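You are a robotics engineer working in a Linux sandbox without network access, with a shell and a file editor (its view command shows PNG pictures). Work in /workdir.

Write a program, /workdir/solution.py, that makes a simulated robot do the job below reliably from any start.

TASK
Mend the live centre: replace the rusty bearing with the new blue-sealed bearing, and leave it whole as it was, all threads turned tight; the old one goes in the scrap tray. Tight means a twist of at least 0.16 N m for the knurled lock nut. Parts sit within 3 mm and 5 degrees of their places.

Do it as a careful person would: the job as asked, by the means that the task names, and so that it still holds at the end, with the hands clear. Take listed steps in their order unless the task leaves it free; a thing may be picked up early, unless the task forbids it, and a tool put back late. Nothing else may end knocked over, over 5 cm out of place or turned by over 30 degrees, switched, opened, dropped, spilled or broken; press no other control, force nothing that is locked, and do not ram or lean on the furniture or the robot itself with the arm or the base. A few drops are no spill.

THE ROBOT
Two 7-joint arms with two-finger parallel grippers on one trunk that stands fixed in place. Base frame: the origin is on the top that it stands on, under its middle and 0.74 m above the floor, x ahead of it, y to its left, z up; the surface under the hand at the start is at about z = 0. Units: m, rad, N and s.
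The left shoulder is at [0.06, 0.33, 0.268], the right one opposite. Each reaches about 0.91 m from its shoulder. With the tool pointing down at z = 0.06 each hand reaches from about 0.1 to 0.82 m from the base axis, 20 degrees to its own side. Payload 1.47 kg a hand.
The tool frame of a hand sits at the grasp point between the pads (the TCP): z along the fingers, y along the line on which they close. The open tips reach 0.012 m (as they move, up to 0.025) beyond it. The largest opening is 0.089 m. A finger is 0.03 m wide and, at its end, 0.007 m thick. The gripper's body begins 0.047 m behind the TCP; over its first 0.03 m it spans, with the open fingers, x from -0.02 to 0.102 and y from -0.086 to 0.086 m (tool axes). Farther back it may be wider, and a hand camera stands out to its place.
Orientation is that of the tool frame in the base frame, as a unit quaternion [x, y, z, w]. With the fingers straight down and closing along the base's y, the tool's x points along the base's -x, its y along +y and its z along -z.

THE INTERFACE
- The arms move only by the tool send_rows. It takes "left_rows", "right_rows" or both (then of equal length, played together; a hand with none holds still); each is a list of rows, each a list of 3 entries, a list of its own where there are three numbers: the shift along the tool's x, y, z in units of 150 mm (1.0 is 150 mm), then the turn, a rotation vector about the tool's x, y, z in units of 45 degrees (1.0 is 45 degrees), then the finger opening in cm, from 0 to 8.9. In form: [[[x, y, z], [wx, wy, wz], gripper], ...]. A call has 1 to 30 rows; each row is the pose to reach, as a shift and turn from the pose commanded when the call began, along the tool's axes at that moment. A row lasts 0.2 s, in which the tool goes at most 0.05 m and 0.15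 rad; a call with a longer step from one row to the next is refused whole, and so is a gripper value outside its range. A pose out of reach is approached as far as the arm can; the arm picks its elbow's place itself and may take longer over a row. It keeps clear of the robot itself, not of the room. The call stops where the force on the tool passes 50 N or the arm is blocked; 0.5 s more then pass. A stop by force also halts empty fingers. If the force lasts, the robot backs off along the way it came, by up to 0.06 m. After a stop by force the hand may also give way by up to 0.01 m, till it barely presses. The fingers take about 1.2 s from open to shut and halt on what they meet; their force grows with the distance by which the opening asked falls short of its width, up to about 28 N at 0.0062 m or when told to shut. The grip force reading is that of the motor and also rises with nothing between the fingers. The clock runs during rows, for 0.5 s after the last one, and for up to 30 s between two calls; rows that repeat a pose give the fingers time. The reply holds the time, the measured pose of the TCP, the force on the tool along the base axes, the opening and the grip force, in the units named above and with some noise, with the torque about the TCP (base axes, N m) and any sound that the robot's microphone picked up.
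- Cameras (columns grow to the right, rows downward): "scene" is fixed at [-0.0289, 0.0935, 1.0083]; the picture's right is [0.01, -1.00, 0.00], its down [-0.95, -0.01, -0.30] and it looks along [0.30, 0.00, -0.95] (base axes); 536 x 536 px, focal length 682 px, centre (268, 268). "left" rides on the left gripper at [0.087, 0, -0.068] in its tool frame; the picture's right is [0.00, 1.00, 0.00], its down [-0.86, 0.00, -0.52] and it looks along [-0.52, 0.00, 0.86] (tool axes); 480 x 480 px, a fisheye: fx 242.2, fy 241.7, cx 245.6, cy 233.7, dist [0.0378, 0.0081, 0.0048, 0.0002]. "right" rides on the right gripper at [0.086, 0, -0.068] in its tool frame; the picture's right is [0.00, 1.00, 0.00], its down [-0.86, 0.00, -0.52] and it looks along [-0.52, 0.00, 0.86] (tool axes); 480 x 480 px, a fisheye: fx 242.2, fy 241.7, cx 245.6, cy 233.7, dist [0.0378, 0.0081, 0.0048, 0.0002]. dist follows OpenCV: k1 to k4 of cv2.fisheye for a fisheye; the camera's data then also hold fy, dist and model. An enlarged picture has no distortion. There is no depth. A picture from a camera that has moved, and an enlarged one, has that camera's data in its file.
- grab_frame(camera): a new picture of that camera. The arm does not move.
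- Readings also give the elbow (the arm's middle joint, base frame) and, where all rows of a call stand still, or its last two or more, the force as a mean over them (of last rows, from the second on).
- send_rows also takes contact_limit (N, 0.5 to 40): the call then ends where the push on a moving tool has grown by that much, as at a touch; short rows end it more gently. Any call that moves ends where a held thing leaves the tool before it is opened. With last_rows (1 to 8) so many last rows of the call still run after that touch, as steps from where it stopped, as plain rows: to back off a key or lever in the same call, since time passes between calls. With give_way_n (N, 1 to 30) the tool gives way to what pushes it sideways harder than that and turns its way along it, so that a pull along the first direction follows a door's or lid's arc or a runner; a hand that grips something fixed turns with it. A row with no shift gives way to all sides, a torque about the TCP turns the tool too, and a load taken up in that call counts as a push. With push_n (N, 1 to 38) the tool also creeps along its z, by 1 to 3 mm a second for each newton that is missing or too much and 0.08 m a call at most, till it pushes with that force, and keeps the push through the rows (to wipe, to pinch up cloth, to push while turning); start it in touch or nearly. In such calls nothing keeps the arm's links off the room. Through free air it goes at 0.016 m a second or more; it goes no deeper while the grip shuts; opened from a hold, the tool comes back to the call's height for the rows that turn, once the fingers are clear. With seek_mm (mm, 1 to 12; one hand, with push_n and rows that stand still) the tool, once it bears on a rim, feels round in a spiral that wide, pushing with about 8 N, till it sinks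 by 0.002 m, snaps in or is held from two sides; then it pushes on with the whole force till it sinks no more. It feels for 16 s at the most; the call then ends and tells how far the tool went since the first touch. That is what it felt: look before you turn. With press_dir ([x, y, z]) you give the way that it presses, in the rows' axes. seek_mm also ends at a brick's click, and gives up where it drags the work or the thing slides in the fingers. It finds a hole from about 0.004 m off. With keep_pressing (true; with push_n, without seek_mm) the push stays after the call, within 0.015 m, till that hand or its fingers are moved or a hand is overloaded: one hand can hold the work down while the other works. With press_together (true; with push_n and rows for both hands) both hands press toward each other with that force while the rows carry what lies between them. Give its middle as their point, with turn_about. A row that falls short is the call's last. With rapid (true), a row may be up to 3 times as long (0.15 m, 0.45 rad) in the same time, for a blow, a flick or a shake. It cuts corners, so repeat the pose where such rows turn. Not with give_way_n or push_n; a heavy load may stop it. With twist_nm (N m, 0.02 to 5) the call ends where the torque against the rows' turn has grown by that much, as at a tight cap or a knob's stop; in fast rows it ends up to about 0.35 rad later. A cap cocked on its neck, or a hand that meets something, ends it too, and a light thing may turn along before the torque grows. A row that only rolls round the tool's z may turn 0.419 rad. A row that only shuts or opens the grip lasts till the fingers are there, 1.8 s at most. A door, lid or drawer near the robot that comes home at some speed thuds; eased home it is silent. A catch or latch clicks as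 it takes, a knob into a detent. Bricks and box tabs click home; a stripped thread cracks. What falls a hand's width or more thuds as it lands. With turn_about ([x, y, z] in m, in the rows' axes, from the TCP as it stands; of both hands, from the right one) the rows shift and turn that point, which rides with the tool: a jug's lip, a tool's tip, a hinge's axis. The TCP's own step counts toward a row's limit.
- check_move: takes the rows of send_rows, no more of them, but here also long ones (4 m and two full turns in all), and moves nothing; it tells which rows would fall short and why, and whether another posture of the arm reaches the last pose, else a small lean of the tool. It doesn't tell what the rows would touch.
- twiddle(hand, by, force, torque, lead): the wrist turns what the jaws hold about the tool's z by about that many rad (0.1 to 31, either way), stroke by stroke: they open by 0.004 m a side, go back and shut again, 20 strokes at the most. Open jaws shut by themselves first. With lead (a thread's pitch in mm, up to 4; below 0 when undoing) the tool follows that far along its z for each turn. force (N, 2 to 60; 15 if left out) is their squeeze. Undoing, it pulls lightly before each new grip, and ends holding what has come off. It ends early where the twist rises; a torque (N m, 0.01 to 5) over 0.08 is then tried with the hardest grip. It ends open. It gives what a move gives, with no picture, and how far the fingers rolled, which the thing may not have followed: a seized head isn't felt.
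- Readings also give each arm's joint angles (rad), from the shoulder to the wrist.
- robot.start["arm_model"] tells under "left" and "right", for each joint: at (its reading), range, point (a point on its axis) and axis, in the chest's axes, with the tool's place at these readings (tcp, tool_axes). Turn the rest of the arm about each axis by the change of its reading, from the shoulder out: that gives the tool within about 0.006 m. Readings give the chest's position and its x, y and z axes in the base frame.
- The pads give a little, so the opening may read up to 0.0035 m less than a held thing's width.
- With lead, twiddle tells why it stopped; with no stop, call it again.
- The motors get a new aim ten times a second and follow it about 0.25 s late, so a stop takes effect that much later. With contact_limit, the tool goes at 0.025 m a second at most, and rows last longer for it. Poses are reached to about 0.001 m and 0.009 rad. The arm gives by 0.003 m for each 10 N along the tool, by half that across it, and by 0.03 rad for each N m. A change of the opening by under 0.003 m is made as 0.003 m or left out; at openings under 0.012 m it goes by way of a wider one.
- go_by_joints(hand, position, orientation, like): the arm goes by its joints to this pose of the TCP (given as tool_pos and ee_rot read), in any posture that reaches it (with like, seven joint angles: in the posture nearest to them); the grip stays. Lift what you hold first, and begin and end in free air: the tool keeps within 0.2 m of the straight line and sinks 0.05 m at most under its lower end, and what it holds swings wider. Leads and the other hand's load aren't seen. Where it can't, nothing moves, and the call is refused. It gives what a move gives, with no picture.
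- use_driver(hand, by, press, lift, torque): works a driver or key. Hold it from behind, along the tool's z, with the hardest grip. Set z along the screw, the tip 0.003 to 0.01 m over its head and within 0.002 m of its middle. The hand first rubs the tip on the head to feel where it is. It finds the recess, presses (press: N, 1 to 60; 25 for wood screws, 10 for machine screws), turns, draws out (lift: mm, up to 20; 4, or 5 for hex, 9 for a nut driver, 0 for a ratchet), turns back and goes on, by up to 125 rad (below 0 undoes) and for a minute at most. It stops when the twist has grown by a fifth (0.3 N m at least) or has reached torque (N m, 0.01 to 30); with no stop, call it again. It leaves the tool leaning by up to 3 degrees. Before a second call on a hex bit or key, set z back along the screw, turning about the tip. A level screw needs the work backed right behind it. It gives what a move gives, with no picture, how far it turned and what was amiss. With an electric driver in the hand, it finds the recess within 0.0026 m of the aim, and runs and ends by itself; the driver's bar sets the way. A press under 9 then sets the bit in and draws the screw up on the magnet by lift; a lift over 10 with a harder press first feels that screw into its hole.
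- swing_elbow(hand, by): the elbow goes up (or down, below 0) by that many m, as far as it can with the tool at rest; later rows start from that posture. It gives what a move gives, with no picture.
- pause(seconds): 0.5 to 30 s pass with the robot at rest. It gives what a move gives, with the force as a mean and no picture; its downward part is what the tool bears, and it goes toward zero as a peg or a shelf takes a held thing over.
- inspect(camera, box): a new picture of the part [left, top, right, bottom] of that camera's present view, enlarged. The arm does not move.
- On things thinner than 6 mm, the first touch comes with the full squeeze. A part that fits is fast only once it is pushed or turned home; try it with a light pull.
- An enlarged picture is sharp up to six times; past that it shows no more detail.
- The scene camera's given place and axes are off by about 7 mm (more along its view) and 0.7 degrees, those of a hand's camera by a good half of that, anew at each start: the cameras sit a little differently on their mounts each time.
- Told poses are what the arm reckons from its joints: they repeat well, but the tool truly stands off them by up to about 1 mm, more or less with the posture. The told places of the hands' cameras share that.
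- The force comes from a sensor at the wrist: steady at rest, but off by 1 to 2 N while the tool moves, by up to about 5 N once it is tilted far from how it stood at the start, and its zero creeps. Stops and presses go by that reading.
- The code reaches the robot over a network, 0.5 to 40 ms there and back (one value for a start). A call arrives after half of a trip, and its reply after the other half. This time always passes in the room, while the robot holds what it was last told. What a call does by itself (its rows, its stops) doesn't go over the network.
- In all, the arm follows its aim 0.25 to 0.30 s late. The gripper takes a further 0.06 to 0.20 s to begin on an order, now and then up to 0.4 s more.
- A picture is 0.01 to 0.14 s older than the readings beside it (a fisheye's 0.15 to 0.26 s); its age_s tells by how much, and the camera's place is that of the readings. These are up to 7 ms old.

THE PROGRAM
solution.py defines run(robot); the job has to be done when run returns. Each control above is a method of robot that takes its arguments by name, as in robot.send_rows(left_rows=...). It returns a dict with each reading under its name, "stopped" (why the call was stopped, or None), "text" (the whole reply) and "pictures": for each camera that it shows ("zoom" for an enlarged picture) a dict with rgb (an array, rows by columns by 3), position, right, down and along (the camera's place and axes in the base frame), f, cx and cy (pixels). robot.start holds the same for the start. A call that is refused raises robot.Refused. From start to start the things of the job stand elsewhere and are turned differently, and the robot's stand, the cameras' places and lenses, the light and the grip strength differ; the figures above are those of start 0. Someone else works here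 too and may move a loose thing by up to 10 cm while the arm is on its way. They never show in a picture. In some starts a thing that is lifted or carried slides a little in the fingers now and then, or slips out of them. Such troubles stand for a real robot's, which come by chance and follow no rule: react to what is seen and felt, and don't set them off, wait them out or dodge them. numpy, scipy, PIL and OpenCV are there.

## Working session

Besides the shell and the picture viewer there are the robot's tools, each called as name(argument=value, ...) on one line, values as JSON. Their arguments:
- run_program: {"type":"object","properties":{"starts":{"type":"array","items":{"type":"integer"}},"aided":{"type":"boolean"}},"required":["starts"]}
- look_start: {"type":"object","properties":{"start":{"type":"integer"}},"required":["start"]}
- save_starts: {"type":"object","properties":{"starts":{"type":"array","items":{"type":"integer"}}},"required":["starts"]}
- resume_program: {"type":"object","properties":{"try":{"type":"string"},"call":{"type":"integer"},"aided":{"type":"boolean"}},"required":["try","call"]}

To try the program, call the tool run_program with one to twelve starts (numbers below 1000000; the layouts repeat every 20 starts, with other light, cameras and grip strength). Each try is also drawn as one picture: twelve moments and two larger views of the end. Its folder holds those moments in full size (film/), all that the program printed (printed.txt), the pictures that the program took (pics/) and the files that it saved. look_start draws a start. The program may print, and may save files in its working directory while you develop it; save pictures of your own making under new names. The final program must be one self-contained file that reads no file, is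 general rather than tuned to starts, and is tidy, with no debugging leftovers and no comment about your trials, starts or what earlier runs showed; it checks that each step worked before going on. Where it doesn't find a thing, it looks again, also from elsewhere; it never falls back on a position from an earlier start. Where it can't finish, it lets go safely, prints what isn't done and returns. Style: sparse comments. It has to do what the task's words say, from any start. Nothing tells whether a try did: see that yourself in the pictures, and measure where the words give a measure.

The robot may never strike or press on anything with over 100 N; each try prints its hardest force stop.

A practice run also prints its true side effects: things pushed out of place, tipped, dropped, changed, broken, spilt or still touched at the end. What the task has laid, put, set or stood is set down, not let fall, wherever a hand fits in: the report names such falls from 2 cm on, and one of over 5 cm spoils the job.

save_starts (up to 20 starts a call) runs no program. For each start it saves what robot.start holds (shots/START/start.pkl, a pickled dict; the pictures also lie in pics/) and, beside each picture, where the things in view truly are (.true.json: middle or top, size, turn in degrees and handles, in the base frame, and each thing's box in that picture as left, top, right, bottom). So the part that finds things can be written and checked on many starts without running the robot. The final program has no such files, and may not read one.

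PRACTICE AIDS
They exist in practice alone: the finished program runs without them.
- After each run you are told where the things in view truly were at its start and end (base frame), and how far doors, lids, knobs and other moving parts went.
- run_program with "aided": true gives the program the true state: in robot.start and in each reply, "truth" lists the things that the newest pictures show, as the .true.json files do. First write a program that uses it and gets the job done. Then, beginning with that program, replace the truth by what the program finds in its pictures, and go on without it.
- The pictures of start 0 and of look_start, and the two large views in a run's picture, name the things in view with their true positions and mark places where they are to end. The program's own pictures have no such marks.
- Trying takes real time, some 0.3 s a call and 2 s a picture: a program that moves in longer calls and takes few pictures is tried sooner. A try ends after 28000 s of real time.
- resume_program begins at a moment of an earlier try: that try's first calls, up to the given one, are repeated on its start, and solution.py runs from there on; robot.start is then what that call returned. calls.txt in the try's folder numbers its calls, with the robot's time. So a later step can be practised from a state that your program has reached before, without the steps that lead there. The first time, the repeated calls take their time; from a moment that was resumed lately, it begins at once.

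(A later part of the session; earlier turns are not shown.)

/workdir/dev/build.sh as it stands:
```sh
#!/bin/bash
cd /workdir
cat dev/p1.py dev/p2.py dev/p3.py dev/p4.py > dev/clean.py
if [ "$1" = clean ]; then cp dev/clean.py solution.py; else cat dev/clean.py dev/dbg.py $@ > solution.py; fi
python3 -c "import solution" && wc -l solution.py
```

```bash
cd /workdir; cat dev/p3.py
```

```text
# ---------------------------------------------------------------- the arms

UPPER, FORE, WRIST = np.array([[0.0525, 0, 0.293], [-0.0775, 0, 0.3425], [-0.076, 0, 0.2468]])
TIP = 0.025
WIDEST = 0.089


def way_back(rots):
    """Where the hand backs off to for each metre of height: straight up, or slanting if it is pitched."""
    return UP - rots[..., 2] * FLAT


class Trouble(Exception):
    """The job cannot go on."""


class Mishap(Exception):
    """A step went wrong and may be tried again."""


class Bump(Exception):
    """The hand was stopped on a way that seemed free."""


class Link:
    """Passes calls on to the robot, keeps its newest readings and ends a job that runs on and on."""

    def __init__(self, robot):
        self.robot, self.readings, self.calls_left = robot, dict(robot.start), 1500

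    def __call__(self, control, **arguments):
        self.calls_left -= 1
        if self.calls_left == 0:
            raise Trouble('too many attempts')
        reply = getattr(self.robot, control)(**arguments)
        self.readings.update(reply)
        return reply


class Arm:
    def __init__(self, link, name):
        self.link, self.name = link, name
        self.sign = -1 if name == 'left' else 1
        model = link.readings['arm_model'][name]
        self.shoulder = np.add(link.readings['chest position'], model['point'][0])
        self.limits = np.array(model['range']).T
        self.pos, self.rot = self.pose()
        self.opening = min(float(self.read('grip_width')), WIDEST)
        self.mount = np.zeros(6)
        self.held = self.grip = None

    def read(self, name):
        return np.array(self.link.readings[f'{self.name}_{name}'])

    def pose(self):
        return self.read('tool_pos'), Rotation.from_quat(self.read('ee_rot')).as_matrix()

    def posture(self, pos, rot):
        """The joint angles that reach the poses with the elbow upright, or NaN."""
        upper, fore = np.linalg.norm(UPPER), np.linalg.norm(FORE)
        crank, kink = np.arctan2(UPPER[0], UPPER[2]), np.arctan2(FORE[0], FORE[2])
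        along = rot[..., 2]
        ahead = unit(np.cross(np.cross(UP, pos - self.shoulder), along))
        for _ in range(8):
            wrist = pos - WRIST[2] * along - WRIST[0] * ahead - self.shoulder
            cosine = (dot(wrist, wrist) - upper ** 2 - fore ** 2) / (2 * upper * fore)
            bend = np.arccos(np.clip(cosine, -1, 1))
            heading = np.arctan2(wrist[..., 1], wrist[..., 0])
            lean = np.arccos(unit(wrist)[..., 2]) - crank - np.arctan2(fore * np.sin(bend), upper + fore * cosine)
            forearm = rz(heading) @ ry(lean + bend + crank - kink)
            side = unit(np.cross(forearm[..., 2], along))
            before, ahead = ahead, np.cross(side, along)
        x, y, z = np.moveaxis((along[..., None, :] @ forearm)[..., 0, :], -1, 0)
        roll = np.arctan2(-dot(side, rot[..., 0]), -dot(ahead, rot[..., 0]))
        joints = np.stack([self.sign * heading, lean, 0 * lean, bend + crank - kink, self.sign * np.arctan2(y, x),
                           np.arccos(np.clip(z, -1, 1)), self.sign * roll], -1)
        return np.where(((cosine < 0.97) & (dot(before, ahead) > 0.999))[..., None], joints, np.nan)

    def effort(self, joints):
        slack = np.minimum(joints - self.limits[0], self.limits[1] - joints)
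        cost = (np.maximum(1.5 - 10 * slack, 0) ** 2).sum(-1) + 200 * (slack.min(-1) < 0.02)
        return np.nan_to_num(cost, nan=1e4)

    def chain(self, joints):
        """The places of elbow, wrist and tool, and the tool's axes."""
        q = np.moveaxis(np.nan_to_num(joints), -1, 0)
        upper = rz(self.sign * q[0]) @ ry(q[1]) @ rz(self.sign * q[2])
        fore = upper @ ry(q[3])
        last = fore @ rz(self.sign * q[4]) @ ry(q[5])
        elbow = self.shoulder + upper @ UPPER
        wrist = elbow + fore @ FORE
        return elbow, wrist, wrist + last @ WRIST, last @ rz(self.sign * q[6] + np.pi)

    def spheres(self, joints, opening):
        """Middles and radii of balls that cover the hand's load, the fingertips, the rest of the hand and the arm."""
        elbow, wrist, pos, rot = self.chain(joints)
        half = opening / 2
        load = (*self.grip[0] + 0.7 * self.held.radius * self.grip[1], self.held.radius) if self.held else (0, 0, 0, 0)
        hand = [load, *[(x, s * (half + 0.004), 0.017, 0.007) for x in (-0.009, 0.009) for s in (-1, 1)],
                *[(0, s * y, z, r) for s in (-1, 1) for y, z, r in
                  ((half + 0.008, -0.008, 0.016), (half + 0.02, -0.045, 0.022), (0.035, -0.08, 0.034))],
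                (0.055, 0, -0.09, 0.022), (0.1, 0, -0.083, 0.028), (-0.04, 0, -0.092, 0.024),
                (0, 0, -0.14, 0.042), (0, 0, -0.2, 0.045), (0, 0, -0.26, 0.045)]
        hand = np.array(hand)
        middles = pos[..., None, :] + hand[:, :3] @ np.swapaxes(rot, -1, -2)
        links = np.stack([wrist + share * (elbow - wrist) for share in (0, 0.33, 0.67, 1)], -2)
        return np.concatenate([middles, links], -2), np.concatenate([hand[:, 3], [0.06, 0.06, 0.07, 0.08]])

    def gap(self, points):
        """How far the points are from where the robot stops the other arm. The upper arm bulges inward."""
        joints = self.read('joint angles')
        elbow, wrist, pos, _ = self.chain(joints)
        inward = rz(self.sign * joints[0]) @ [0, 0.06 * self.sign, 0]
        links = (self.shoulder + inward, elbow + inward, 0.082), (elbow, wrist, 0.11), (wrist, pos, 0.125)
        return np.min([distance(points, rod(start, end, 0.0)) - radius for start, end, radius in links], 0)

    def rows(self, poses):
        return [[(self.rot.T @ (pos - self.pos) / 0.15).tolist(),
                 (Rotation.from_matrix(self.rot.T @ rot).as_rotvec() / (np.pi / 4)).tolist(), float(100 * opening)]
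                for pos, rot, opening in poses]

    def is_at(self, pos, rot, slack=1):
        at, axes = self.pose()
        return max(np.linalg.norm(at - pos) / 0.005, Rotation.from_matrix(rot.T @ axes).magnitude() / 0.04) < slack

    def excess(self, part, axis):
        """How much wider the fingers stand than a part is whose axis lies so in the hand."""
        return self.read('grip_width') - (part.height if abs(axis[1]) > 0.7 else 2 * part.radius)

    def check_hold(self):
        if self.held and not self.opening and self.excess(self.held, self.grip[1]) < -0.005:
            part, self.held = self.held, None
            part.base = self.pos
            raise Mishap(f'the {part.name} has slipped out')

    def follow(self, poses, **options):
        """Plays poses (place, axes, opening) and keeps track of the commanded one. Returns whether all were reached."""
        reply = self.link('send_rows', **{f'{self.name}_rows': self.rows(poses)}, **options)
        pos, rot, self.opening = poses[-1]
        arrived = not reply['stopped'] and self.is_at(pos, rot)
        at, axes = self.pose()
        if arrived and 'push_n' not in options:
            self.pos, self.rot = pos, rot
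        elif 'measured' in (reply['stopped'] or '') or np.linalg.norm((at - pos)[:2]) > 0.0015:
            self.pos, self.rot = at, axes
        else:
            self.pos = pos + UP * (at - pos)
            self.rot = rz(Rotation.from_matrix(axes @ rot.T).as_rotvec()[2]) @ rot
        self.check_hold()
        return arrived

    def line(self, pos, rot=None, step=0.03, **options):
        rot = self.rot if rot is None else rot
        way = Rotation.from_matrix(rot @ self.rot.T).as_rotvec()
        count = int(max(np.linalg.norm(pos - self.pos) / step, np.linalg.norm(way) / 0.14)) + 1
        poses = [(self.pos + share * (pos - self.pos), turn(share * way) @ self.rot, self.opening)
                 for share in np.arange(1, count + 1) / count]
        return all(self.follow(poses[k:k + 30], **options) for k in range(0, count, 30))

    def still(self, count=2, opening=None, **options):
        return self.follow([(self.pos, self.rot, self.opening if opening is None else opening)] * count, **options)

    def can_play(self, poses):
        reply = self.link('check_move', **{f'{self.name}_rows': self.rows(poses)})
        return 'every row is in reach' in reply['text']

    def got_near(self, pos, rot):
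        if 'force' in (self.link.readings['stopped'] or ''):
            raise Bump
        return self.is_at(pos, rot, 4)

    def swing(self, pos, rot):
        """Goes by the joints, or else by rows along the way that they would take. Returns whether it got near."""
        joints = self.posture(pos, rot)
        try:
            self.link('go_by_joints', hand=self.name, position=pos.tolist(),
                      orientation=Rotation.from_matrix(rot).as_quat().tolist(), like=joints.tolist())
        except self.link.robot.Refused:
            places, rots = self.chain(np.linspace(self.read('joint angles'), joints, 7)[1:-1])[2:]
            return all(self.line(*stop) or self.got_near(*stop) for stop in [*zip(places, rots), (pos, rot)])
        self.pos, self.rot = (pos, rot) if self.is_at(pos, rot) else self.pose()
        self.check_hold()
        return self.got_near(pos, rot)

    def look(self):
        time.sleep(0.25)
        return View(self.link('grab_frame', camera=self.name)['pictures'][self.name], self.pose(), self.mount)

    def zoom(self, view, middle, radius):
        """An enlarged picture of a ball that lies in the present view."""
        half = np.clip(view.picture['f'] * radius / np.linalg.norm(middle - view.eye), 30, 170)
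        size = view.picture['rgb'].shape[0]
        column, row = np.clip(view.project(middle), half, size - half - 1)
        box = [int(edge) for edge in (column - half, row - half, column + half, row + half)]
        picture = self.link('inspect', camera=self.name, box=box)['pictures']['zoom']
        return View(picture, view.tool, self.mount, view.bench)


# ---------------------------------------------------------------- the room

class Room:
    """The space over the bench. A cell is free if the bench was seen through it, or if nothing could hold it up."""
    CELL, TALLEST = 0.01, 0.28

    def __init__(self, middle, arms):
        across = np.arange(-0.6, 0.6, self.CELL)
        self.cells = lattice(middle[0] + across, middle[1] + across, np.arange(0.005, self.TALLEST + 0.02, self.CELL))
        self.free = self.cells[..., 2] > self.TALLEST
        for foot in (np.zeros(3), *[arm.shoulder for arm in arms]):
            self.free |= np.linalg.norm((self.cells - foot)[..., :2], axis=-1) < 0.16
        self.field = None
        self.floor = lattice(middle[0] + 2 * across, middle[1] + 2 * across, [0.0])[:, :, 0]
        self.bench = np.zeros(self.floor.shape[:2], np.uint8)
        self.walls = []
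        self.visited = np.array([[arm.shoulder, *arm.chain(arm.read('joint angles'))[:3]] for arm in arms])
        self.solids = [rod([0, 0, 0], [0, 0, 0.04], 0.05), rod([0, 0, 0.04], [-0.2, 0, 0.8], 0.022),
                       (np.array([-0.022, 0, 0.09]), np.eye(3), np.array([0.098, 0.025, 0.015]), 0.0)]
        for arm in arms:
            self.solids += [rod(arm.shoulder * [1, 1, 0], arm.shoulder, 0.05),
                            rod(arm.shoulder - 0.07 * UP, arm.shoulder + 0.05 * UP, 0.07)]

    def add_view(self, view):
        self.bench |= view.shows('bench', self.floor) > 0.5
        if view.picture.get('model') == 'fisheye':
            hidden = self.cells[~self.free]
            self.free[~self.free] = (view.shows('open', hidden) > 0.5) & ~view.behind_hand(hidden)
            self.field = None

    def account_for(self, solid):
        self.free |= distance(self.cells[:, :, :1], solid) < 0.02
        self.field = None

    def raise_walls(self, plate):
        """Where the bench is last seen on either side, a wall may stand; so may one well behind the plate."""
        seen = self.floor[cv2.morphologyEx(self.bench, cv2.MORPH_OPEN, np.ones((3, 3), np.uint8)) > 0]
        side, back = plate.frame[:, 0], plate.frame[:, 1] * np.sign(plate.frame[:, 1] @ (plate.base + [0.2, 0, 0]))
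        walls = [(way, (seen @ way).max(initial=-9) - 0.05) for way in (side, -side)]
        walls.append((back, plate.base @ back + 0.45))
        self.walls = [(way, max(offset, (self.visited @ way).max() + 0.1)) for way, offset in walls]

    def gap(self, points):
        if self.field is None:
            free = self.free | (distance_transform_edt(np.logical_or.accumulate(self.free, axis=2)) > 6)
            self.field = self.CELL * (distance_transform_edt(free) - distance_transform_edt(~free) - 0.5)
        index = (points - self.cells[0, 0, 0]) / self.CELL
        gap = map_coordinates(self.field, np.moveaxis(index, -1, 0), order=1, mode='nearest')
        gap = gap + np.maximum(points[..., 2] - self.cells[0, 0, -1, 2], 0)
        return np.min([gap - 0.012, *[distance(points, solid) for solid in self.solids],
                       *[offset - points @ way for way, offset in self.walls]], 0)


class Pilot:
    """Moves an arm clear of the room, of the other arm and of the things on the bench."""

    def __init__(self, arm, other, room, things):
        self.arm, self.other, self.room, self.things = arm, other, room, things
        self.bumps = 0

    def strain(self, joints, opening, spare=()):
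        """A cost that is 0 with room to spare and 1 where a centimetre of margin is missing."""
        middles, radii = self.arm.spheres(joints, opening)
        things = [thing for thing in self.things if thing.base is not None and thing not in (self.arm.held, *spare)]
        gap = clearance([self.room, self.other, *things], middles)
        gap[..., 5:] = np.minimum(gap[..., 5:], middles[..., 5:, 2])
        return self.arm.effort(joints) + (np.maximum(1.2 + 100 * (radii - gap), 0) ** 2).sum(-1)

    def cost(self, places, rots, opening, spare=()):
        return self.strain(self.arm.posture(places, rots), opening, spare)

    def approach_cost(self, places, rots, lift, opening, spare=()):
        costs = [self.cost(places + share * lift * way_back(rots), rots, opening, spare) for share in (0, 0.3, 0.6, 1)]
        return costs[0] + np.max(costs[1:], 0)

    def turning_cost(self, places, rots, angle, opening, spare=()):
        joints = self.arm.posture(places, rz(np.linspace(0, angle, 7))[:, None] @ rots)
        return self.strain(joints, opening, spare).max(0) + 1000 * (np.ptp(joints[..., 6], axis=0) > np.pi)

    def routes(self, pos, rot):
        """Ways to a pose as (cost, strain beyond that at its ends, stops). Low ones come first, unless there was a bump."""
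        arm, routes = self.arm, []
        for height in (0, 0.17, 0.2, 0.25, 0.33, 0.42):
            stops = [(np.append(at[:2], height), axes) for at, axes in ((arm.pos, arm.rot), (pos, rot))
                     if at[2] < height - 0.01] + [(pos, rot)]
            joints = [arm.read('joint angles'), *[arm.posture(*stop) for stop in stops]]
            path = np.concatenate([np.linspace(*leg, 30) for leg in zip(joints, joints[1:])])
            strain = self.strain(path, arm.opening)
            climb = max(height, arm.pos[2], pos[2]) * (1 + 7 * bool(arm.held) - 20 * self.bumps)
            routes.append((strain.max() + strain.mean() + climb + 0.01 * len(stops),
                           strain.max() - strain[[0, -1]].max(), stops))
        return sorted(routes, key=lambda route: route[0])[:3]

    def travel(self, pos, rot, limit=100):
        arm = self.arm
        if arm.is_at(pos, rot):
            return arm.line(pos, rot)
        routes = self.routes(pos, rot)
        routes = [stops for cost, squeeze, stops in routes if cost < routes[0][0] + 3 and squeeze < limit]
        try:
            if any(all(arm.swing(*stop) for stop in stops) and arm.is_at(pos, rot) for stops in routes):
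                return True
        except Bump:
            self.bumps = 1
        if routes:
            self.back_out()
        return False

    def back_out(self):
        """Moves a little toward where the hand has more room, and more room to rise."""
        arm = self.arm
        places = arm.pos + np.vstack([ring(0.035), ring(0.02, 0.02)])
        cost = sum(self.cost(places + lift * UP, arm.rot, arm.opening) / share for lift, share in ((0, 1), (0.08, 2)))
        arm.line(places[np.argmin(cost)], step=0.005, contact_limit=6)

    def hover(self, places, rots, lift, opening, extra=0.0, spare=()):
        """Goes to where the hand can come straight down to the best of the given poses. Returns its index."""
        arm = self.arm
        behind = places + lift * way_back(rots)
        joints = np.nan_to_num(arm.posture(behind, rots))
        cost = self.approach_cost(places, rots, lift, opening, spare) + extra
        cost += 0.1 * abs(joints - arm.read('joint angles')).max(-1)
        routed, tries = set(), 8
        while tries and cost.min() < 100:
            best = np.argmin(cost)
            alike = np.exp(-abs(joints - joints[best]).max(-1) / 0.5)
            if best not in routed and len(routed) < 25:
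                routed.add(best)
                cost += np.fmin(self.routes(behind[best], rots[best])[0][1], 100) * alike
            elif self.travel(behind[best], rots[best]) and arm.can_play([(places[best], rots[best], arm.opening)]):
                return best
            else:
                cost += 4 * alike
                cost[best], tries = np.inf, tries - 1
        raise Mishap('the hand cannot get there')
```

```bash
cd /workdir; cat dev/p1.py dev/p2.py
```

```text
"""Mend the live centre: strip the spindle, swap the rusty bearing for the blue one and build it up again."""
import time
from contextlib import suppress
from dataclasses import dataclass, replace

import cv2
import numpy as np
from scipy.ndimage import distance_transform_edt, map_coordinates, maximum_filter
from scipy.optimize import least_squares
from scipy.spatial.transform import Rotation

UP = np.array([0.0, 0.0, 1.0])
FLAT = np.array([1.0, 1.0, 0.0])
DOWN = np.diag([-1.0, 1.0, -1.0])


def unit(v):
    return v / (np.linalg.norm(v, axis=-1, keepdims=True) + 1e-12)


def dot(a, b):
    return (a * b).sum(-1)


def turn(vector):
    return Rotation.from_rotvec(np.reshape(vector, (-1, 3))).as_matrix().reshape(*np.shape(vector), 3)


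def rz(angle):
    return turn(np.multiply.outer(angle, UP))


def ry(angle):
    return turn(np.multiply.outer(angle, [0.0, 1.0, 0.0]))


def ring(radius, z=0.0, count=12, span=np.pi):
    angles = (np.arange(count) + 0.5) / count * 2 * span - span
    return np.stack([radius * np.cos(angles), radius * np.sin(angles), np.full(count, z)], 1)


def lattice(*axes):
    return np.stack(np.meshgrid(*axes, indexing='ij'), -1)


# ---------------------------------------------------------------- seeing

# A colour is a measure of red, blue, lightness and local contrast, taken against the green bench, and the span over
# which it sets in.
COLOURS = {
    'bench': (lambda r, b, v, c: -np.hypot(r, b) + np.minimum(v + 1.5, 0), -0.15, -0.09),
    'open': (lambda r, b, v, c: cv2.erode(-np.hypot(r, b) + np.minimum(v + 1.5, 0), np.ones((5, 5))), -0.16, -0.12),
    'blue': (lambda r, b, v, c: b - r, 0.1, 0.28),
    'not-blue': (lambda r, b, v, c: r - b, -0.4, -0.2),
    'red': (lambda r, b, v, c: r + np.minimum(b, 0), 0.35, 0.55),
    'not-red': (lambda r, b, v, c: -r, -0.65, -0.45),
    'brass': (lambda r, b, v, c: -b, 0.2, 0.45),
    'glare': (lambda r, b, v, c: v, 0.35, 0.5),
    'rust': (lambda r, b, v, c: -np.hypot(r - 0.44, b), -0.24, -0.15),
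    'grey': (lambda r, b, v, c: r + b, 0.08, 0.22),
    'steel': (lambda r, b, v, c: -np.hypot(r - 0.22, b - 0.14) + np.minimum(v + 0.6, 0), -0.2, -0.13),
    'dark': (lambda r, b, v, c: -v, 0.5, 0.85),
    'black': (lambda r, b, v, c: -v - 4 * np.maximum(np.maximum(abs(r - b), r) - 0.28, 0), 0.5, 0.8),
    'line': (lambda r, b, v, c: -c, 0.04, 0.16),
}


class View:
    """A picture, with its camera's place corrected by a shift and a turn in the axes of the tool that carries it."""

    def __init__(self, picture, tool=(np.full(3, 9.0), np.eye(3)), mount=np.zeros(6), bench=None):
        logs = np.log(cv2.GaussianBlur(picture['rgb'].astype(np.float32), (0, 0), 0.7) + 8)
        tint = np.dstack([logs[..., 0] - logs[..., 1], logs[..., 2] - logs[..., 1], logs[..., 1]])
        if bench is None:
            green = (tint[..., 0] < -0.08) & (tint[..., 0] + tint[..., 1] < -0.2) & (tint[..., 1] < -0.03)
            green &= tint[..., 2] > 3.5
            bench = np.median(tint[green], 0) if green.sum() > 300 else np.array([-0.17, -0.17, 4.9])
        self.picture, self.tool, self.bench = picture, tool, bench
        self.tint = [*np.moveaxis(tint - bench, -1, 0), tint[..., 2] - cv2.GaussianBlur(tint[..., 2], (0, 0), 4)]
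        self.layers = {}
        self.remount(mount)

    def remount(self, mount):
        told = np.array([self.picture[k] for k in ('right', 'down', 'along')]).T
        self.eye = np.array(self.picture['position']) + self.tool[1] @ mount[:3]
        self.axes = turn(self.tool[1] @ mount[3:]) @ told

    def project(self, points):
        x, y, z = np.moveaxis((points - self.eye) @ self.axes, -1, 0)
        lens = self.picture
        if lens.get('model') == 'fisheye':
            off = np.hypot(x, y) + 1e-12
            angle = np.minimum(np.arctan2(off, z), 1.6)
            scale = angle * np.polyval([*lens['dist'][::-1], 1], angle ** 2) / off
        else:
            scale = 1 / np.maximum(z, 1e-4)
        return np.stack([lens['cx'] + lens['f'] * scale * x, lens['cy'] + lens.get('fy', lens['f']) * scale * y], -1)

    def behind_hand(self, points):
        eye, local = (self.eye - self.tool[0]) @ self.tool[1], (points - self.tool[0]) @ self.tool[1]
        crossing = eye + (local - eye) * (eye[0] - 0.015) / (eye[0] - local[..., :1] + 1e-9)
        return (local[..., 0] < 0.015) & (abs(crossing[..., 1]) < 0.08) & (abs(crossing[..., 2] + 0.04) < 0.066)

    def measure(self, colour, points):
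        if colour not in self.layers:
            self.layers[colour] = COLOURS[colour][0](*self.tint)
        column, row = np.moveaxis(self.project(points) - 0.5, -1, 0)
        return map_coordinates(self.layers[colour], [row, column], order=1, cval=np.nan)

    def shows(self, colours, points):
        """How surely, from 0 to 1, the points appear in one of the colours."""
        sure = 0.0
        for colour in colours.split():
            _, low, high = COLOURS[colour]
            sure = np.fmax(sure, (self.measure(colour, points) - low) / (high - low))
        return np.minimum(sure, 1)


def scan(view, thing, bases, frames):
    """For each pose, how well the thing's probes and the ground round it show their colours.

    A probe is a set of points, or several such sets that may stand in for each other.
    """
    bases, frames = thing.facing(bases, frames, view.eye)
    score = 1.0 * ~view.behind_hand(bases + thing.height * frames[:, :, 2])
    toppled = frames[:, 2, 2] < -0.25
    for probes, poses in ((thing.probes, ~toppled), (thing.toppled or thing.probes, toppled)):
        for colour, points in probes:
            keep = poses & (score > 0.15)
            placed = bases[keep, None, None] + points @ frames[keep, None].swapaxes(2, 3)
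            score[keep] *= view.shows(colour, placed).max(1).mean(1)
    keep = score > 0.15
    score[keep] *= view.shows(thing.ground, thing.outskirts(bases[keep], frames[keep], view)).mean(1)
    return score * keep


def fit(model, start, spread, reaches):
    """Moves a model's edges onto those in its views. Returns its parameters and the share of edges that match."""
    x, share = np.array(start, float), 0.0
    for reach in reaches:
        steps = np.linspace(-reach, reach, 41)
        marks = []
        for view, points, outward, along, colour, seen in model(x):
            across = unit(np.cross(unit(points - view.eye), along))
            across *= np.sign(dot(across, outward))[:, None]
            values = view.measure(colour, points[:, None] + steps[:, None] * across[:, None])
            falls = np.nan_to_num(values[:, :-4] - values[:, 4:])
            pick = np.argmax(falls * np.exp(-0.5 * (steps[2:-2] / reach) ** 2), 1)
            strength = falls[np.arange(len(pick)), pick] / (COLOURS[colour][2] - COLOURS[colour][1])
            rays = unit(points + steps[2:-2][pick, None] * across - view.eye) @ view.axes
            marks.append((rays, seen * np.clip(4 * strength - 0.2, 0, 1), seen & np.isfinite(values[:, 20])))

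        def misses(x):
            return np.concatenate([dot(points - view.eye, unit(np.cross(rays @ view.axes.T, along)))
                                   for (view, points, _, along, _, _), (rays, _, _) in zip(model(x), marks)])

        weights = np.concatenate([mark[1] for mark in marks])
        scale = reach / 6
        x = least_squares(lambda x: np.concatenate([misses(x) * weights / scale, (x - start) / spread]), x,
                          loss='cauchy', x_scale=spread, max_nfev=12).x
        share = (weights * (abs(misses(x)) < reach / 2)).sum() / max(sum(mark[2].sum() for mark in marks), 1)
    return x, share


# ---------------------------------------------------------------- the things of the job

SPINDLE_TOP = 0.0885
PITCH = 0.00175
COMPASS = np.arange(16) * np.pi / 8
YAWS = rz(COMPASS)


def distance(points, solid):
    """Distance to a box or cylinder given as (middle, axes, half sizes, radius about its z)."""
    middle, frame, half, radius = solid
    out = abs((points - middle) @ frame) - half
    across = np.linalg.norm(np.maximum(out[..., :2], 0), axis=-1) + np.minimum(out[..., :2].max(-1), 0) - radius
    outside = np.hypot(np.maximum(across, 0), np.maximum(out[..., 2], 0))
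    return outside + np.minimum(np.maximum(across, out[..., 2]), 0)


def clearance(things, points):
    return np.min([np.ones(points.shape[:-1]), *[thing.gap(points) for thing in things]], 0)


def rod(start, end, radius):
    start, end = np.array(start, float), np.array(end, float)
    frame = Rotation.align_vectors([unit(end - start)], [UP])[0].as_matrix()
    return (start + end) / 2, frame, np.array([0, 0, np.linalg.norm(end - start) / 2]), radius


@dataclass(eq=False)
class Box:
    """A slab, or a tray if its floor lies below its height."""
    name: str
    half: np.ndarray
    height: float
    floor: float
    colour: str
    probes: list
    ground: str = 'bench'
    base: np.ndarray = None
    frame: np.ndarray = None
    squat = toppled = False

    @property
    def size(self):
        return np.linalg.norm(self.half)

    def solid(self):
        return self.base + self.height / 2 * UP, self.frame, np.array([*self.half, self.height / 2]), 0.0

    def gap(self, points):
        hollow = self.base, self.frame, np.array([*self.half - 0.004, 1]) * (self.floor < self.height), 0.0
        return np.maximum(distance(points, self.solid()), -distance(points, hollow))

    def covers(self, points):
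        return (abs((points - self.base) @ self.frame)[..., :2] < self.half).all(-1)

    def attitudes(self, fallen):
        return np.zeros((18, 3)), rz(np.arange(18) * np.pi / 18)

    def facing(self, bases, frames, eye):
        return bases, frames

    def outskirts(self, bases, frames, view):
        rim = ring(1, count=20)
        rim = rim / abs(rim).max(1, keepdims=True) * [*self.half + 0.016, 0]
        points = bases[:, None] + rim @ frames.transpose(0, 2, 1)
        return points + self.height * UP * (dot(points - bases[:, None], view.eye - points) < 0)[..., None]

    def edges(self, view, base, frame):
        side = np.repeat(frame @ rz(np.arange(4) * np.pi / 2), 16, 0)
        half = np.repeat([self.half, self.half[::-1]] * 2, 16, 0)
        outward, along = side[:, :, 0], side[:, :, 1]
        points = base + half[:, :1] * outward + half[:, 1:] * np.tile(np.linspace(-0.88, 0.88, 16), 4)[:, None] * along
        points += self.height * UP * (dot(view.eye - points, outward) < 0)[:, None]
        return [(view, points, outward, along, self.colour, np.ones(len(points), bool))]


@dataclass(eq=False)
class Part:
    """A round part. Its circles are (radius, height, colour, colour inside or outside, near or far arc or all)."""
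    name: str
    radius: float
    height: float
    seat: float
    hold: float
    circles: list
    probes: list
    ground: str = 'bench blue red'
    sided: bool = False
    toppled: list = None
    base: np.ndarray = None
    frame: np.ndarray = None

    @property
    def size(self):
        return np.hypot(self.radius, self.height / 2)

    @property
    def squat(self):
        return self.height < 2 * self.radius

    @property
    def tilt(self):
        return np.arccos(np.clip(self.frame[2, 2], -1, 1))

    @property
    def upright(self):
        return self.tilt < 0.14

    @property
    def waist(self):
        """Where to touch it when it lies: in the middle, or a little farther from the taper of a tall one."""
        return self.solid()[0] - (0 if self.squat else 0.008) * self.frame[:, 2]

    @property
    def shoulder(self):
        """The height at which fingertips astride the spindle come to rest on the part."""
        return min(self.height, 0.0767)

    def rest(self, tilt):
        """The height of the middle over the ground. A tall part tapers, so it can lie with its tip down."""
        ends = np.maximum(np.cos(tilt), -np.cos(tilt) * (1 if self.squat else 0.2))
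        return self.radius * abs(np.sin(tilt)) + self.height / 2 * ends

    def solid(self):
        middle = self.base + self.height / 2 * self.frame[:, 2]
        return middle, self.frame, np.array([0, 0, self.height / 2]), self.radius

    def gap(self, points):
        return distance(points, self.solid())

    def attitudes(self, fallen):
        """Ways to stand, lean or lie over a spot: the places of the base and the axes."""
        tilts, count = ((0.35, 0.7, 1.15, np.pi / 2), 16) if self.squat else ((1.15, np.pi / 2, 2.09), 32)
        yaws = rz(np.arange(count) * 2 * np.pi / count)
        frames = np.concatenate([yaws[:1], *[yaws @ ry(tilt) for tilt in tilts if fallen]])
        return self.rest(np.arccos(frames[:, 2, 2:])) * UP - self.height / 2 * frames[:, :, 2], frames

    def facing(self, bases, frames, eye):
        """The same poses with the part's x turned to the eye, and its top too if both ends look alike."""
        axes = frames[:, :, 2]
        flip = (dot(eye - bases, axes) < self.height / 2)[:, None] & self.squat
        bases, axes = bases + self.height * flip * axes, np.where(flip, -axes, axes)
        sides = unit(np.cross(axes, eye - bases))
        return bases, np.stack([np.cross(sides, axes), sides, axes], -1)

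    def outskirts(self, bases, frames, view):
        sight = view.eye - bases - self.height / 2 * frames[:, :, 2]
        margin = 0.0015 + 3 * np.linalg.norm(sight, axis=1)[:, None, None] / view.picture['f']
        rim = ring(1, count=16)
        ends = -np.sign(np.outer(dot(sight, frames[:, :, 2]), rim[:, 0]))[..., None]
        outline = (self.radius + margin) * rim + (self.height / 2 + ends * (self.height / 2 + margin)) * UP
        return bases[:, None] + outline @ frames.transpose(0, 2, 1)

    def edges(self, view, base, frame):
        radial = ring(1, count=48) @ frame.T
        found = []
        for radius, height, colour, side, arc in self.circles:
            points = base + radius * radial + height * frame[:, 2]
            seen = arc * dot(radial, unit(view.eye - points)) > (0.08 if arc else -1)
            found.append((view, points, side * radial, np.cross(frame[:, 2], radial), colour, seen))
        return found


def bearing(name, radius, height, seat, hold, colour, inner, outer):
    circles = [(outer, height - 0.0003, colour, 1, 0), (inner, height - 0.0003, colour, -1, 0)]
    probes = [(colour, ring((inner + outer) / 2, height)),
              ('not-' + colour, np.array([ring(inner - inset, height, 6) for inset in (0.0013, 0.003)])),
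              ('not-' + colour, np.array([ring(radius - inset, height) for inset in (0, 0.0012)]))]
    return Part(name, radius, height, seat, hold, circles, probes)


def sleeve(name, radius, height, seat, hold, colour, bore, shine='', shade='', more=()):
    circles = [(radius, height - 0.0005, colour, 1, -1), (radius, 0.0005, colour, 1, 1),
               (bore, height - 0.0005, colour, -1, 1), (bore, 0.0005, colour, -1, -1), *more]
    wall = max((radius + bore) / 2, radius - 0.003)
    probes = [(f'{colour} {shine}', ring(wall, height - 0.001)), (f'{colour} {shade}', ring(wall, 0.002, 8, 2.0))]
    return Part(name, radius, height, seat, hold, circles, probes)


def make_things():
    slab = lattice([-0.053, -0.035, -0.012, 0.012, 0.035, 0.053], [-0.035, -0.018, 0.0, 0.018, 0.035], [0.014])
    slab = slab.reshape(-1, 3)
    slab = slab[(np.hypot(slab[:, 0], slab[:, 1]) > 0.033) & (abs(slab[:, 0] * slab[:, 1]) < 0.0015)]
    plate = Box('plate', np.array([0.06, 0.0415]), 0.014, 0.014, 'blue', [('blue', slab)])
    tub = lattice([-0.058, -0.03, 0, 0.03, 0.058], [-0.043, -0.022, 0, 0.022, 0.043], [0.027]).reshape(-1, 3)
    tray = Box('scrap tray', np.array([0.065, 0.05]), 0.028, 0.004, 'red', [('red', tub)])
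    cone = Part('cone head', 0.026, 0.089, 0.032, 0.05,
                [(0.026, 0.054, 'grey', 1, 1), (0.026, 0.036, 'dark', -1, 1), (0.026, 0.031, 'dark', 1, 1),
                 (0.006, 0.089, 'grey', 1, -1)],
                [('steel glare', ring(0.004, 0.086, 8)), ('line', ring(0.026, 0.0335, 10, 0.9)),
                 ('steel bench', np.vstack([ring(0.012, 0.078, 6), ring(0.021, 0.062, 6)]))])
    # Tip down, the taper mirrors the bench and the barrel shines instead.
    cone.toppled = [('steel glare', np.vstack([ring(0.026, z, 3, 0.9) for z in (0.003, 0.02, 0.042, 0.051)])),
                    cone.probes[1], (cone.ground, lattice([0], [-0.03, 0.03], [0.005, 0.025, 0.05]).reshape(-1, 3))]
    nut = sleeve('lock nut', 0.0148, 0.013, 0.077, 0.0275, 'black', 0.006,
                 more=[(0.0146, 0.013, 'grey', 1, 1), (0.0065, 0.013, 'grey', -1, -1)])
    nut.probes = [('black steel', ring(0.0115, 0.013)),
                  ('dark', np.vstack([ring(0.0145, 0.005, 6, 0.9), ring(-0.003, 0.013, 3, 1.0)]))]
    cone.sided = nut.sided = True
    red = bearing('red bearing', 0.0175, 0.011, 0.066, 0.0259, 'red', 0.01, 0.0153)
    spacer = sleeve('spacer', 0.015, 0.018, 0.048, 0.029, 'brass', 0.0103, shine='glare', shade='dark')
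    rusty = sleeve('rusty bearing', 0.021, 0.012, 0.036, 0.0253, 'rust', 0.01, shade='dark')
    blue = bearing('blue bearing', 0.021, 0.012, 0.036, 0.0253, 'blue', 0.0125, 0.0183)
    spindle = Part('spindle', 0.016, SPINDLE_TOP, 0.0, 0.0, [], [])
    return plate, tray, spindle, cone, nut, red, spacer, rusty, blue


def vote(views, votes, thing, bases, frames):
    return np.sort([scan(view, thing, bases, frames) for view in views], 0)[-votes:].mean(0)


def polish(views, votes, part, others, base, frame):
    """Lets a part that may be propped up on something drift in place and tilt to where it scores best."""
    noise = np.random.default_rng(0).normal(size=(2, 1500, 3)) * (np.arange(1500) > 0)[:, None]
    for spread in (0.008, 0.006, 0.004, 0.002, 0.001):
        frames = turn(spread / part.size * noise[0]) @ frame
        middles = base + part.height / 2 * frame[:, 2] + spread * noise[1]
        bases = middles - part.height / 2 * frames[:, :, 2]
        score = vote(views, votes, part, bases, frames) * (clearance(others, middles) > 0.004)
        base, frame = bases[np.argmax(score)], frames[np.argmax(score)]
    (base,), (frame,) = part.facing(base[None], frame[None], base + 9 * UP)
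    return score.max(), base, frame


def search(views, thing, others, middle, reach, step, votes=1, fallen=False):
    """Scans round a place for a thing. Returns up to four finds (score, base, axes), by the best views' votes."""
    step *= 3 if isinstance(thing, Box) else 1
    across = np.arange(-reach, reach, step)
    spots = lattice(middle[0] + across, middle[1] + across, [0.0])[:, :, 0]
    tinted = [view.shows(thing.probes[0][0], spots + thing.height / 2 * UP) > 0.5 for view in views]
    spots = spots[maximum_filter(np.any(tinted, 0), int(1.4 * thing.size / step))]
    for other in others:
        if isinstance(other, Box) and isinstance(thing, Part):
            spots[other.covers(spots), 2] = other.floor
    shifts, frames = thing.attitudes(fallen)
    leaning = abs(frames[:, 2, 2] - 0.5) < 0.49
    vacant = clearance(others, spots + 0.01 * UP) > 0.003
    propped = clearance(others, spots + (thing.size + 0.001) * UP) < thing.size
    spot, attitude = np.nonzero(vacant[:, None] & (propped[:, None] | ~leaning))
    batches = zip(*[np.array_split(index, len(spot) // 20000 + 1) for index in (spot, attitude)])
    score = np.concatenate([vote(views, votes, thing, spots[at] + shifts[how], frames[how]) - 0.04 * leaning[how]
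                            for at, how in batches])
    finds = []
    while len(finds) < 4 and score.max(initial=0) > 0.2:
        best = np.argmax(score)
        near = (np.linalg.norm(spots - spots[spot[best]], axis=1) < 0.03)[spot]
        alike = near & (attitude == attitude[best]) & (score > score[best] - 0.03)
        finds.append((score[best], spots[spot[alike]].mean(0) + shifts[attitude[best]], frames[attitude[best]]))
        score[near] = 0
    return finds


def locate(views, thing, others, middle, frame):
    """The score, base and axes of a thing that close views show near a supposed pose."""
    finds = [(0.0, middle - thing.height / 2 * frame[:, 2], frame)]
    if len(views) > 1:
        votes = np.clip(len(views) - 1, 2, 4)
        finds = search(views, thing, others, middle, max(thing.size, 0.02), 0.0015, votes, True)[:1] + finds
        if thing.squat and finds[0][0] < 0.7:
            best = max([polish(views, votes, thing, others, *find[1:]) for find in finds], key=lambda find: find[0])
            if best[0] > max(finds[0][0] + 0.2, 0.62):
                return best
    return finds[0]
```

```bash
cd /workdir; sed -n 298,322p dev/p4.py; ls runs/048_start347 | head -30; cat dev/x4.py dev/x5.py dev/dbg.py dev/seed.sh
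```

```text
        turning = self.pilot.turning_cost(places, rots, QUARTER, 2 * part.radius + 0.012, [part]) + 100 * awkward
        sides = np.outer([-1, 1], part.radius + np.array([0.002, 0.006])).ravel()
        swept = places[:, None] + lattice([-0.012, 0.012], sides, [0.019]).reshape(-1, 3) @ rots.transpose(0, 2, 1)
        gap = clearance(self.others(part), swept).min(1)
        slanted = rots[:, 2, 2] > -0.998
        extra = np.where(turning < 1, turning, 3 + 3 * awkward + 5 * slanted * part.upright)
        extra += np.maximum(4 - 700 * gap, 0) ** 2
        for place, rot in self.blocked:
            extra = extra + 15 * np.exp(-np.linalg.norm(places - place, axis=1) / 0.006 - abs(rots - rot).max((1, 2)) / 0.4)
        best = self.pilot.hover(places, rots, HOVER, self.arm.opening, extra, [part])
        return places[best], turning[best] < 1

    def rake(self, part):
        """Draws a part that the fingers cannot get round to a roomier place, with their tips on its top."""
        arm, pilot, middle = self.arm, self.pilot, part.waist
        arm.still(1, 0.0)
        lying = np.sin(part.tilt) > 0.8
        ways = np.outer([-1, 1], unit(np.cross(part.frame[:, 2], UP))) if lying else ring(1, count=8)
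        crowding = pilot.cost((middle * FLAT + 0.04 * ways + TIP * UP)[:, None], YAWS @ DOWN, 0.05, [part])
        stroke = ways[np.argmin(np.median(crowding, 1))] * (1.4 * part.radius if lying else 0.04)
        # A lying part rolls half as far as the fingertips go, so they start behind its crest and take three strokes.
        top = middle + (part.rest(part.tilt) - 0.002) * UP - lying * stroke / 3
        places, rots, awkward = tip_poses(top, COMPASS, PITCHES, [0] if lying else SHIFTS)
        extra = 3 * awkward + pilot.approach_cost(places + stroke, rots, 0.06, 0.0, [part])
        best = pilot.hover(places + 0.02 * way_back(rots), rots, 0.04, 0.0, extra, [part])
calls.txt
film
film.png
log.txt
pics
printed.txt
room.png
solution.py
state_106.pkl
state_116.pkl
state_126.pkl
state_136.pkl
state_146.pkl
state_31.pkl
state_37.pkl
state_46.pkl
state_56.pkl
state_66.pkl
state_76.pkl
state_86.pkl
state_96.pkl
def run(robot):
    RUN, K, FIRST, LAST, MISSES = next(c for c in CASES if abs(pickle.load(open('/workdir/runs/%s/state_%d.pkl' % c[:2], 'rb'))['readings']['clock'] - robot.start['clock']) < 0.5)
    j = load_state(robot, '/workdir/runs/%s/state_%d.pkl' % (RUN, K))
    j.misses = MISSES; j.link.calls_left = max(j.link.calls_left, 600)
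    steps = list(j.steps())[FIRST:LAST]
    try:
        while steps:
            steps[0][1](); steps.pop(0)
        print('The steps are done.')
    except (Trouble, Mishap, robot.Refused) as trouble:
        print(f'Giving up: {trouble}.')
    j.withdraw()

# ======== practice only: lets parts fall on the way, to exercise the recovery
import os
_rng = np.random.default_rng(int.from_bytes(os.urandom(4), 'little'))
_ARMED, _COUNT = [False], {}
_fetch2 = Job.fetch
def _armfetch(self, part):
    _fetch2(self, part)
    _COUNT[part] = _COUNT.get(part, 0)
    _ARMED[0] = _rng.random() < PDROP.get(_key(part.name), 0.5) and _COUNT[part] < 2
Job.fetch = _armfetch
_swing = Arm.swing
def _dropswing(self, pos, rot):
    far = np.linalg.norm((pos - self.pos)[:2])
    if self.held and _ARMED[0] and far > 0.03:
        _ARMED[0] = False; _COUNT[self.held] += 1
        count = int(np.linalg.norm(pos - self.pos) / 0.025) + 1
        way = Rotation.from_matrix(rot @ self.rot.T).as_rotvec()
        way *= min(1, 0.12 * count / (np.linalg.norm(way) + 1e-9)) * _rng.uniform()
        k = _rng.integers(count + 1)
        poses = [(self.pos + min(1, (i + 1) / count) * (pos - self.pos), turn(min(1, (i + 1) / count) * way) @ self.rot, 0.0 if i < k else 2 * self.held.radius + 0.003) for i in range(min(k + 2, 30))]
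        print('The test lets the', self.held.name, 'fall at', k, 'of', count, poses[-1][0].round(3))
        self.follow(poses)
        self.still(3, 0.0)
    return _swing(self, pos, rot)
Arm.swing = _dropswing
_hunt2 = Job.hunt
def _saidhunt(self, thing):
    _hunt2(self, thing)
    t = TRUE.get(_key(thing.name))
    print('The hunt ends: %s at %s tilt %.0f true %s' % (thing.name, thing.solid()[0].round(3), np.degrees(np.arccos(min(1, thing.frame[2, 2]))), t and (t['centre'], t['tilt'])))
Job.hunt = _saidhunt
_htp = Job.hover_to_pick
def _cramped(self, part):
    place, roomy = _htp(self, part)
    return place, roomy and (part.sided or not CRAMP)
Job.hover_to_pick = _cramped


# ======== DEBUG TAIL
import functools, pickle, traceback
np.set_printoptions(precision=4, suppress=True, linewidth=200)
TRUE = {}
_print, _LOG = print, []
def print(*a):
    s = ' '.join(str(x) for x in a).replace('array', '').replace('np.float64', '')
    if not _LOG: _LOG.append(open('log.txt', 'w'))
    _LOG[0].write(s + '\n'); _LOG[0].flush()
    if s.startswith(('Trying', 'Giving', 'The ', 'FAIL')): _print(s[:150])
JOB = []
VERBOSE = 1
SAVE = 0
_T0 = time.time()
def _key(name):
    if 'valve' in name: return name
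    for k in ('cone', 'blue', 'rusty', 'spacer', 'nut', 'tray', 'leaflet'):
        if k in name: return k
    return 'red' if 'bearing' in name else name
def _absorb(reply):
    for t in reply.get('truth', []) or []:
        if 'centre' in t: TRUE[_key(t['name'])] = dict(t, clock=JOB[0].link.readings['clock'] if JOB else 0)
_call = Link.__call__
def _logged(self, control, **a):
    if time.time() - _T0 > 5400: raise SystemExit('real time')
    try: r = _call(self, control, **a)
    except self.robot.Refused as e:
        self.calls_left += 1
        print('      REFUSED', control, e); raise
    _absorb(r)
    if SAVE and control in ('grab_frame', 'inspect'):
        pickle.dump(dict(pictures=r['pictures'], truth=r.get('truth'), pose=JOB[0].arm.pose(), mount=JOB[0].arm.mount, things=[(t.base, t.frame) for t in JOB[0].things],
                         stack=[JOB[0].things.index(t) for t in JOB[0].stack]), open('shot_%d.pkl' % (1500 - self.calls_left), 'wb'))
    n = 1500 - self.calls_left
    if control in ('send_rows', 'go_by_joints') and (VERBOSE or r['stopped']):
        h = a.get('hand') or ('left' if 'left_rows' in a else 'right')
        R = Rotation.from_quat(r[h + '_ee_rot']).as_matrix()
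        print('      #%d %.1f %s%s p=%s yaw=%.0f tilt=%.1f F=%s Tz=%.3f w=%.4f %s %s' % (n, r['clock'], control[:4], len(a.get(h + '_rows', [])) or '', r[h + '_tool_pos'],
              np.degrees(np.arctan2(R[1, 0], R[0, 0])), np.degrees(np.arccos(min(1, -R[2, 2]))), r[h + '_wrist_force'], r[h + '_ft_torque'][2], r[h + '_grip_width'],
              {k: v for k, v in a.items() if k in ('contact_limit', 'twist_nm', 'push_n', 'seek_mm')} or '', (r['stopped'] or '')[:60]))
    if control == 'check_move' and 'every row is in reach' not in r['text']: print('      CHECK', r['text'][:300])
    for line in r['text'].split('\n'):
        if any(w in line.lower() for w in ('sound', 'heard', 'thud', 'crack', 'click', 'microphone')): print('      SOUND', line)
    return r
Link.__call__ = _logged
def _cmp(thing):
    t = TRUE.get(_key(thing.name))
    if t is None or thing.base is None: return ''
    return 'est %s true %s tilt %s z %s @%.0f err %s' % (thing.base, t['centre'], t['tilt'], t['foot_top_z'], t['clock'], np.round((thing.solid()[0] - t['centre']) * 1000, 1))
def _wrap(cls, name, after=None):
    f = getattr(cls, name)
    @functools.wraps(f)
    def g(self, *a, **k):
        th = a[0] if a and isinstance(a[0], (Part, Box)) else None
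        if after is None: print('>>', name, th.name if th else '', 't=%.0f' % JOB[0].link.readings['clock'], '#%d' % (1500 - JOB[0].link.calls_left))
        r = f(self, *a, **k)
        if after: after(self, r, th, a)
        return r
    setattr(cls, name, g)
_init = Job.__init__
def _newinit(self, robot):
    _init(self, robot); JOB[:] = [self]; _absorb(robot.start)
Job.__init__ = _newinit
for _n in ('pull_off', 'pick_up', 'park', 'scrap', 'fit_on', 'unscrew', 'screw_on', 'recover', 'centre', 'hunt', 'put_by', 'rake'): _wrap(Job, _n)
_wrap(Job, 'spot', lambda s, r, th, a: a[3] > 0.03 and print('   spot', th.name, r, _cmp(th)))
_wrap(Job, 'confirm', lambda s, r, th, a: print('   confirm', th.name, r, _cmp(th)))
_wrap(Job, 'examine', lambda s, r, th, a: print('   examine', th.name, r, a[1], _cmp(th), th.frame[:, 2] if r else ''))
_search = search
def search(views, thing, others, middle, reach, step, votes=1, fallen=False):
    t0 = time.time(); r = _search(views, thing, others, middle, reach, step, votes, fallen)
    if fallen:
        print('   search', thing.name, len(views), 'views', reach, '%.1fs' % (time.time() - t0), [('%.2f' % s, b + thing.height / 2 * f[:, 2], f[:, 2].round(2)) for s, b, f in r])
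        pickle.dump(dict(views=[(v.picture, v.tool, v.bench) for v in views], mount=JOB[0].arm.mount, thing=JOB[0].things.index(thing), things=[(t.base, t.frame) for t in JOB[0].things],
                         args=(middle, reach, step, votes, fallen), truth=TRUE.get(_key(thing.name))), open('search_%d.pkl' % (1500 - JOB[0].link.calls_left), 'wb'))
    elif reach < 0.03: print('   score', thing.name, ['%.2f' % s for s, b, f in r])
    return r
_fit = fit
def fit(*a):
    r = _fit(*a); print('   share %.2f' % r[1]); return r
def _cal(s, r, th, a):
    print('   calibrated', s.arm.name, r, s.arm.mount, _cmp(s.cone), 'walls', [(w.round(2), round(o - w @ s.plate.base, 2)) for w, o in s.room.walls])
    s.room.gap(np.zeros((1, 3)))
    h = ((s.room.field < 0) * np.arange(1, s.room.free.shape[2] + 1)).max(2)
    cv2.imwrite('room.png', cv2.resize(cv2.applyColorMap((h[::-1, ::-1] * 9).astype(np.uint8), cv2.COLORMAP_JET), None, fx=4, fy=4, interpolation=0))
_wrap(Job, 'calibrate', _cal)
_wrap(Pilot, 'hover', lambda s, r, th, a: print('   hover', s.arm.name, s.arm.pos, 'strain %.2f' % s.cost(a[0][r], a[1][r], a[3], s.things), 'q', s.arm.read('joint angles')))

_wrap(Job, 'fit_mount', lambda s, r, th, a: print('   mount', r, s.arm.mount, s.plate.base))
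_wrap(Job, 'feel_for', lambda s, r, th, a: print('   felt', th.name, r, '%.1f mm over its seat' % (1000 * (th.base[2] - th.seat))))
def save_state(j):
    a = j.arm
    d = dict(things=[(t.base, t.frame) for t in j.things], stack=[j.things.index(t) for t in j.stack], arm=a.name,
             arms=[(b.mount, b.pos, b.rot, b.opening, b.held and j.things.index(b.held), b.grip) for b in j.arms],
             v2=1, free=np.packbits(j.room.free), walls=j.room.walls, mid=j.room.cells[0, 0, 0] + 0.6, model=j.link.readings['arm_model'], left=j.link.calls_left, centred=j.centred,
             readings={k: v for k, v in j.link.readings.items() if k != 'pictures'})
    pickle.dump(d, open('state_%d.pkl' % (1500 - j.link.calls_left), 'wb'))
def load_state(robot, f):
    d = pickle.load(open(f, 'rb'))
    class Shim:
        start = dict(d['readings'], **robot.start)
        def __getattr__(s, k): return getattr(robot, k)
    j = Job(Shim()); j.link.calls_left = d['left']
    for t, (b, fr) in zip(j.things, d['things']): t.base, t.frame = b, fr
    j.stack = [j.things[k] for k in d['stack']]
    for b, (m, p, r, o, h, g) in zip(j.arms, d['arms']): b.mount, b.pos, b.rot, b.opening, b.held, b.grip = m, p, r, o, h and j.things[h], g and (g[0], g[1][:, 2] if g[1].ndim == 2 else g[1])
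    j.arm, idle = sorted(j.arms, key=lambda b: b.name != d['arm'])
    j.room = Room(d['mid'], j.arms); j.room.free = np.unpackbits(d['free'])[:j.room.free.size].reshape(j.room.free.shape) > 0; j.room.walls = [(w, o - 0.08 * (not d.get('v2'))) for w, o in d['walls']]
    j.pilot = Pilot(j.arm, idle, j.room, j.things); j.zooms = []; j.centred = d.get('centred', False)
    return j
def peek(j, tag=''):
    j.arm.look(); a = j.arm
    if a.held:
        pos, rot = a.pose(); t = TRUE.get(_key(a.held.name))
        mid = pos + rot @ (a.grip[0] + a.grip[1] * a.held.height / 2)
        print('   PEEK', tag, a.held.name, 'true-expected (tool axes, mm)', np.round(rot.T @ (t['centre'] - mid) * 1000, 1), 'tilt', t['tilt'], 'z', t['foot_top_z'], '@%.0f' % t['clock'])
_travel = Pilot.travel
def _newtravel(self, pos, rot, *a):
    r = self.routes(pos, rot)[0]
    if not r[1] < 3: print('   SQUEEZE %.1f cost %.1f' % (r[1], r[0]), self.arm.pos, pos, self.arm.held and self.arm.held.name)
    return _travel(self, pos, rot, *a)
Pilot.travel = _newtravel
_fetch = Job.fetch
def _newfetch(self, part):
    save_state(self); _fetch(self, part); save_state(self)
Job.fetch = _newfetch
_hover = Pilot.hover
def _newhover(self, *a, **k):
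    r = _hover(self, *a, **k)
    if self.arm.held and 'truth' in self.arm.link.readings: peek(JOB[0])
    return r
Pilot.hover = _newhover
_wrap(Pilot, 'back_out')
#!/bin/bash
cd /workdir; echo "$1" > dev/x0.py; dev/build.sh dev/x0.py ${2:-dev/x1.py}
```

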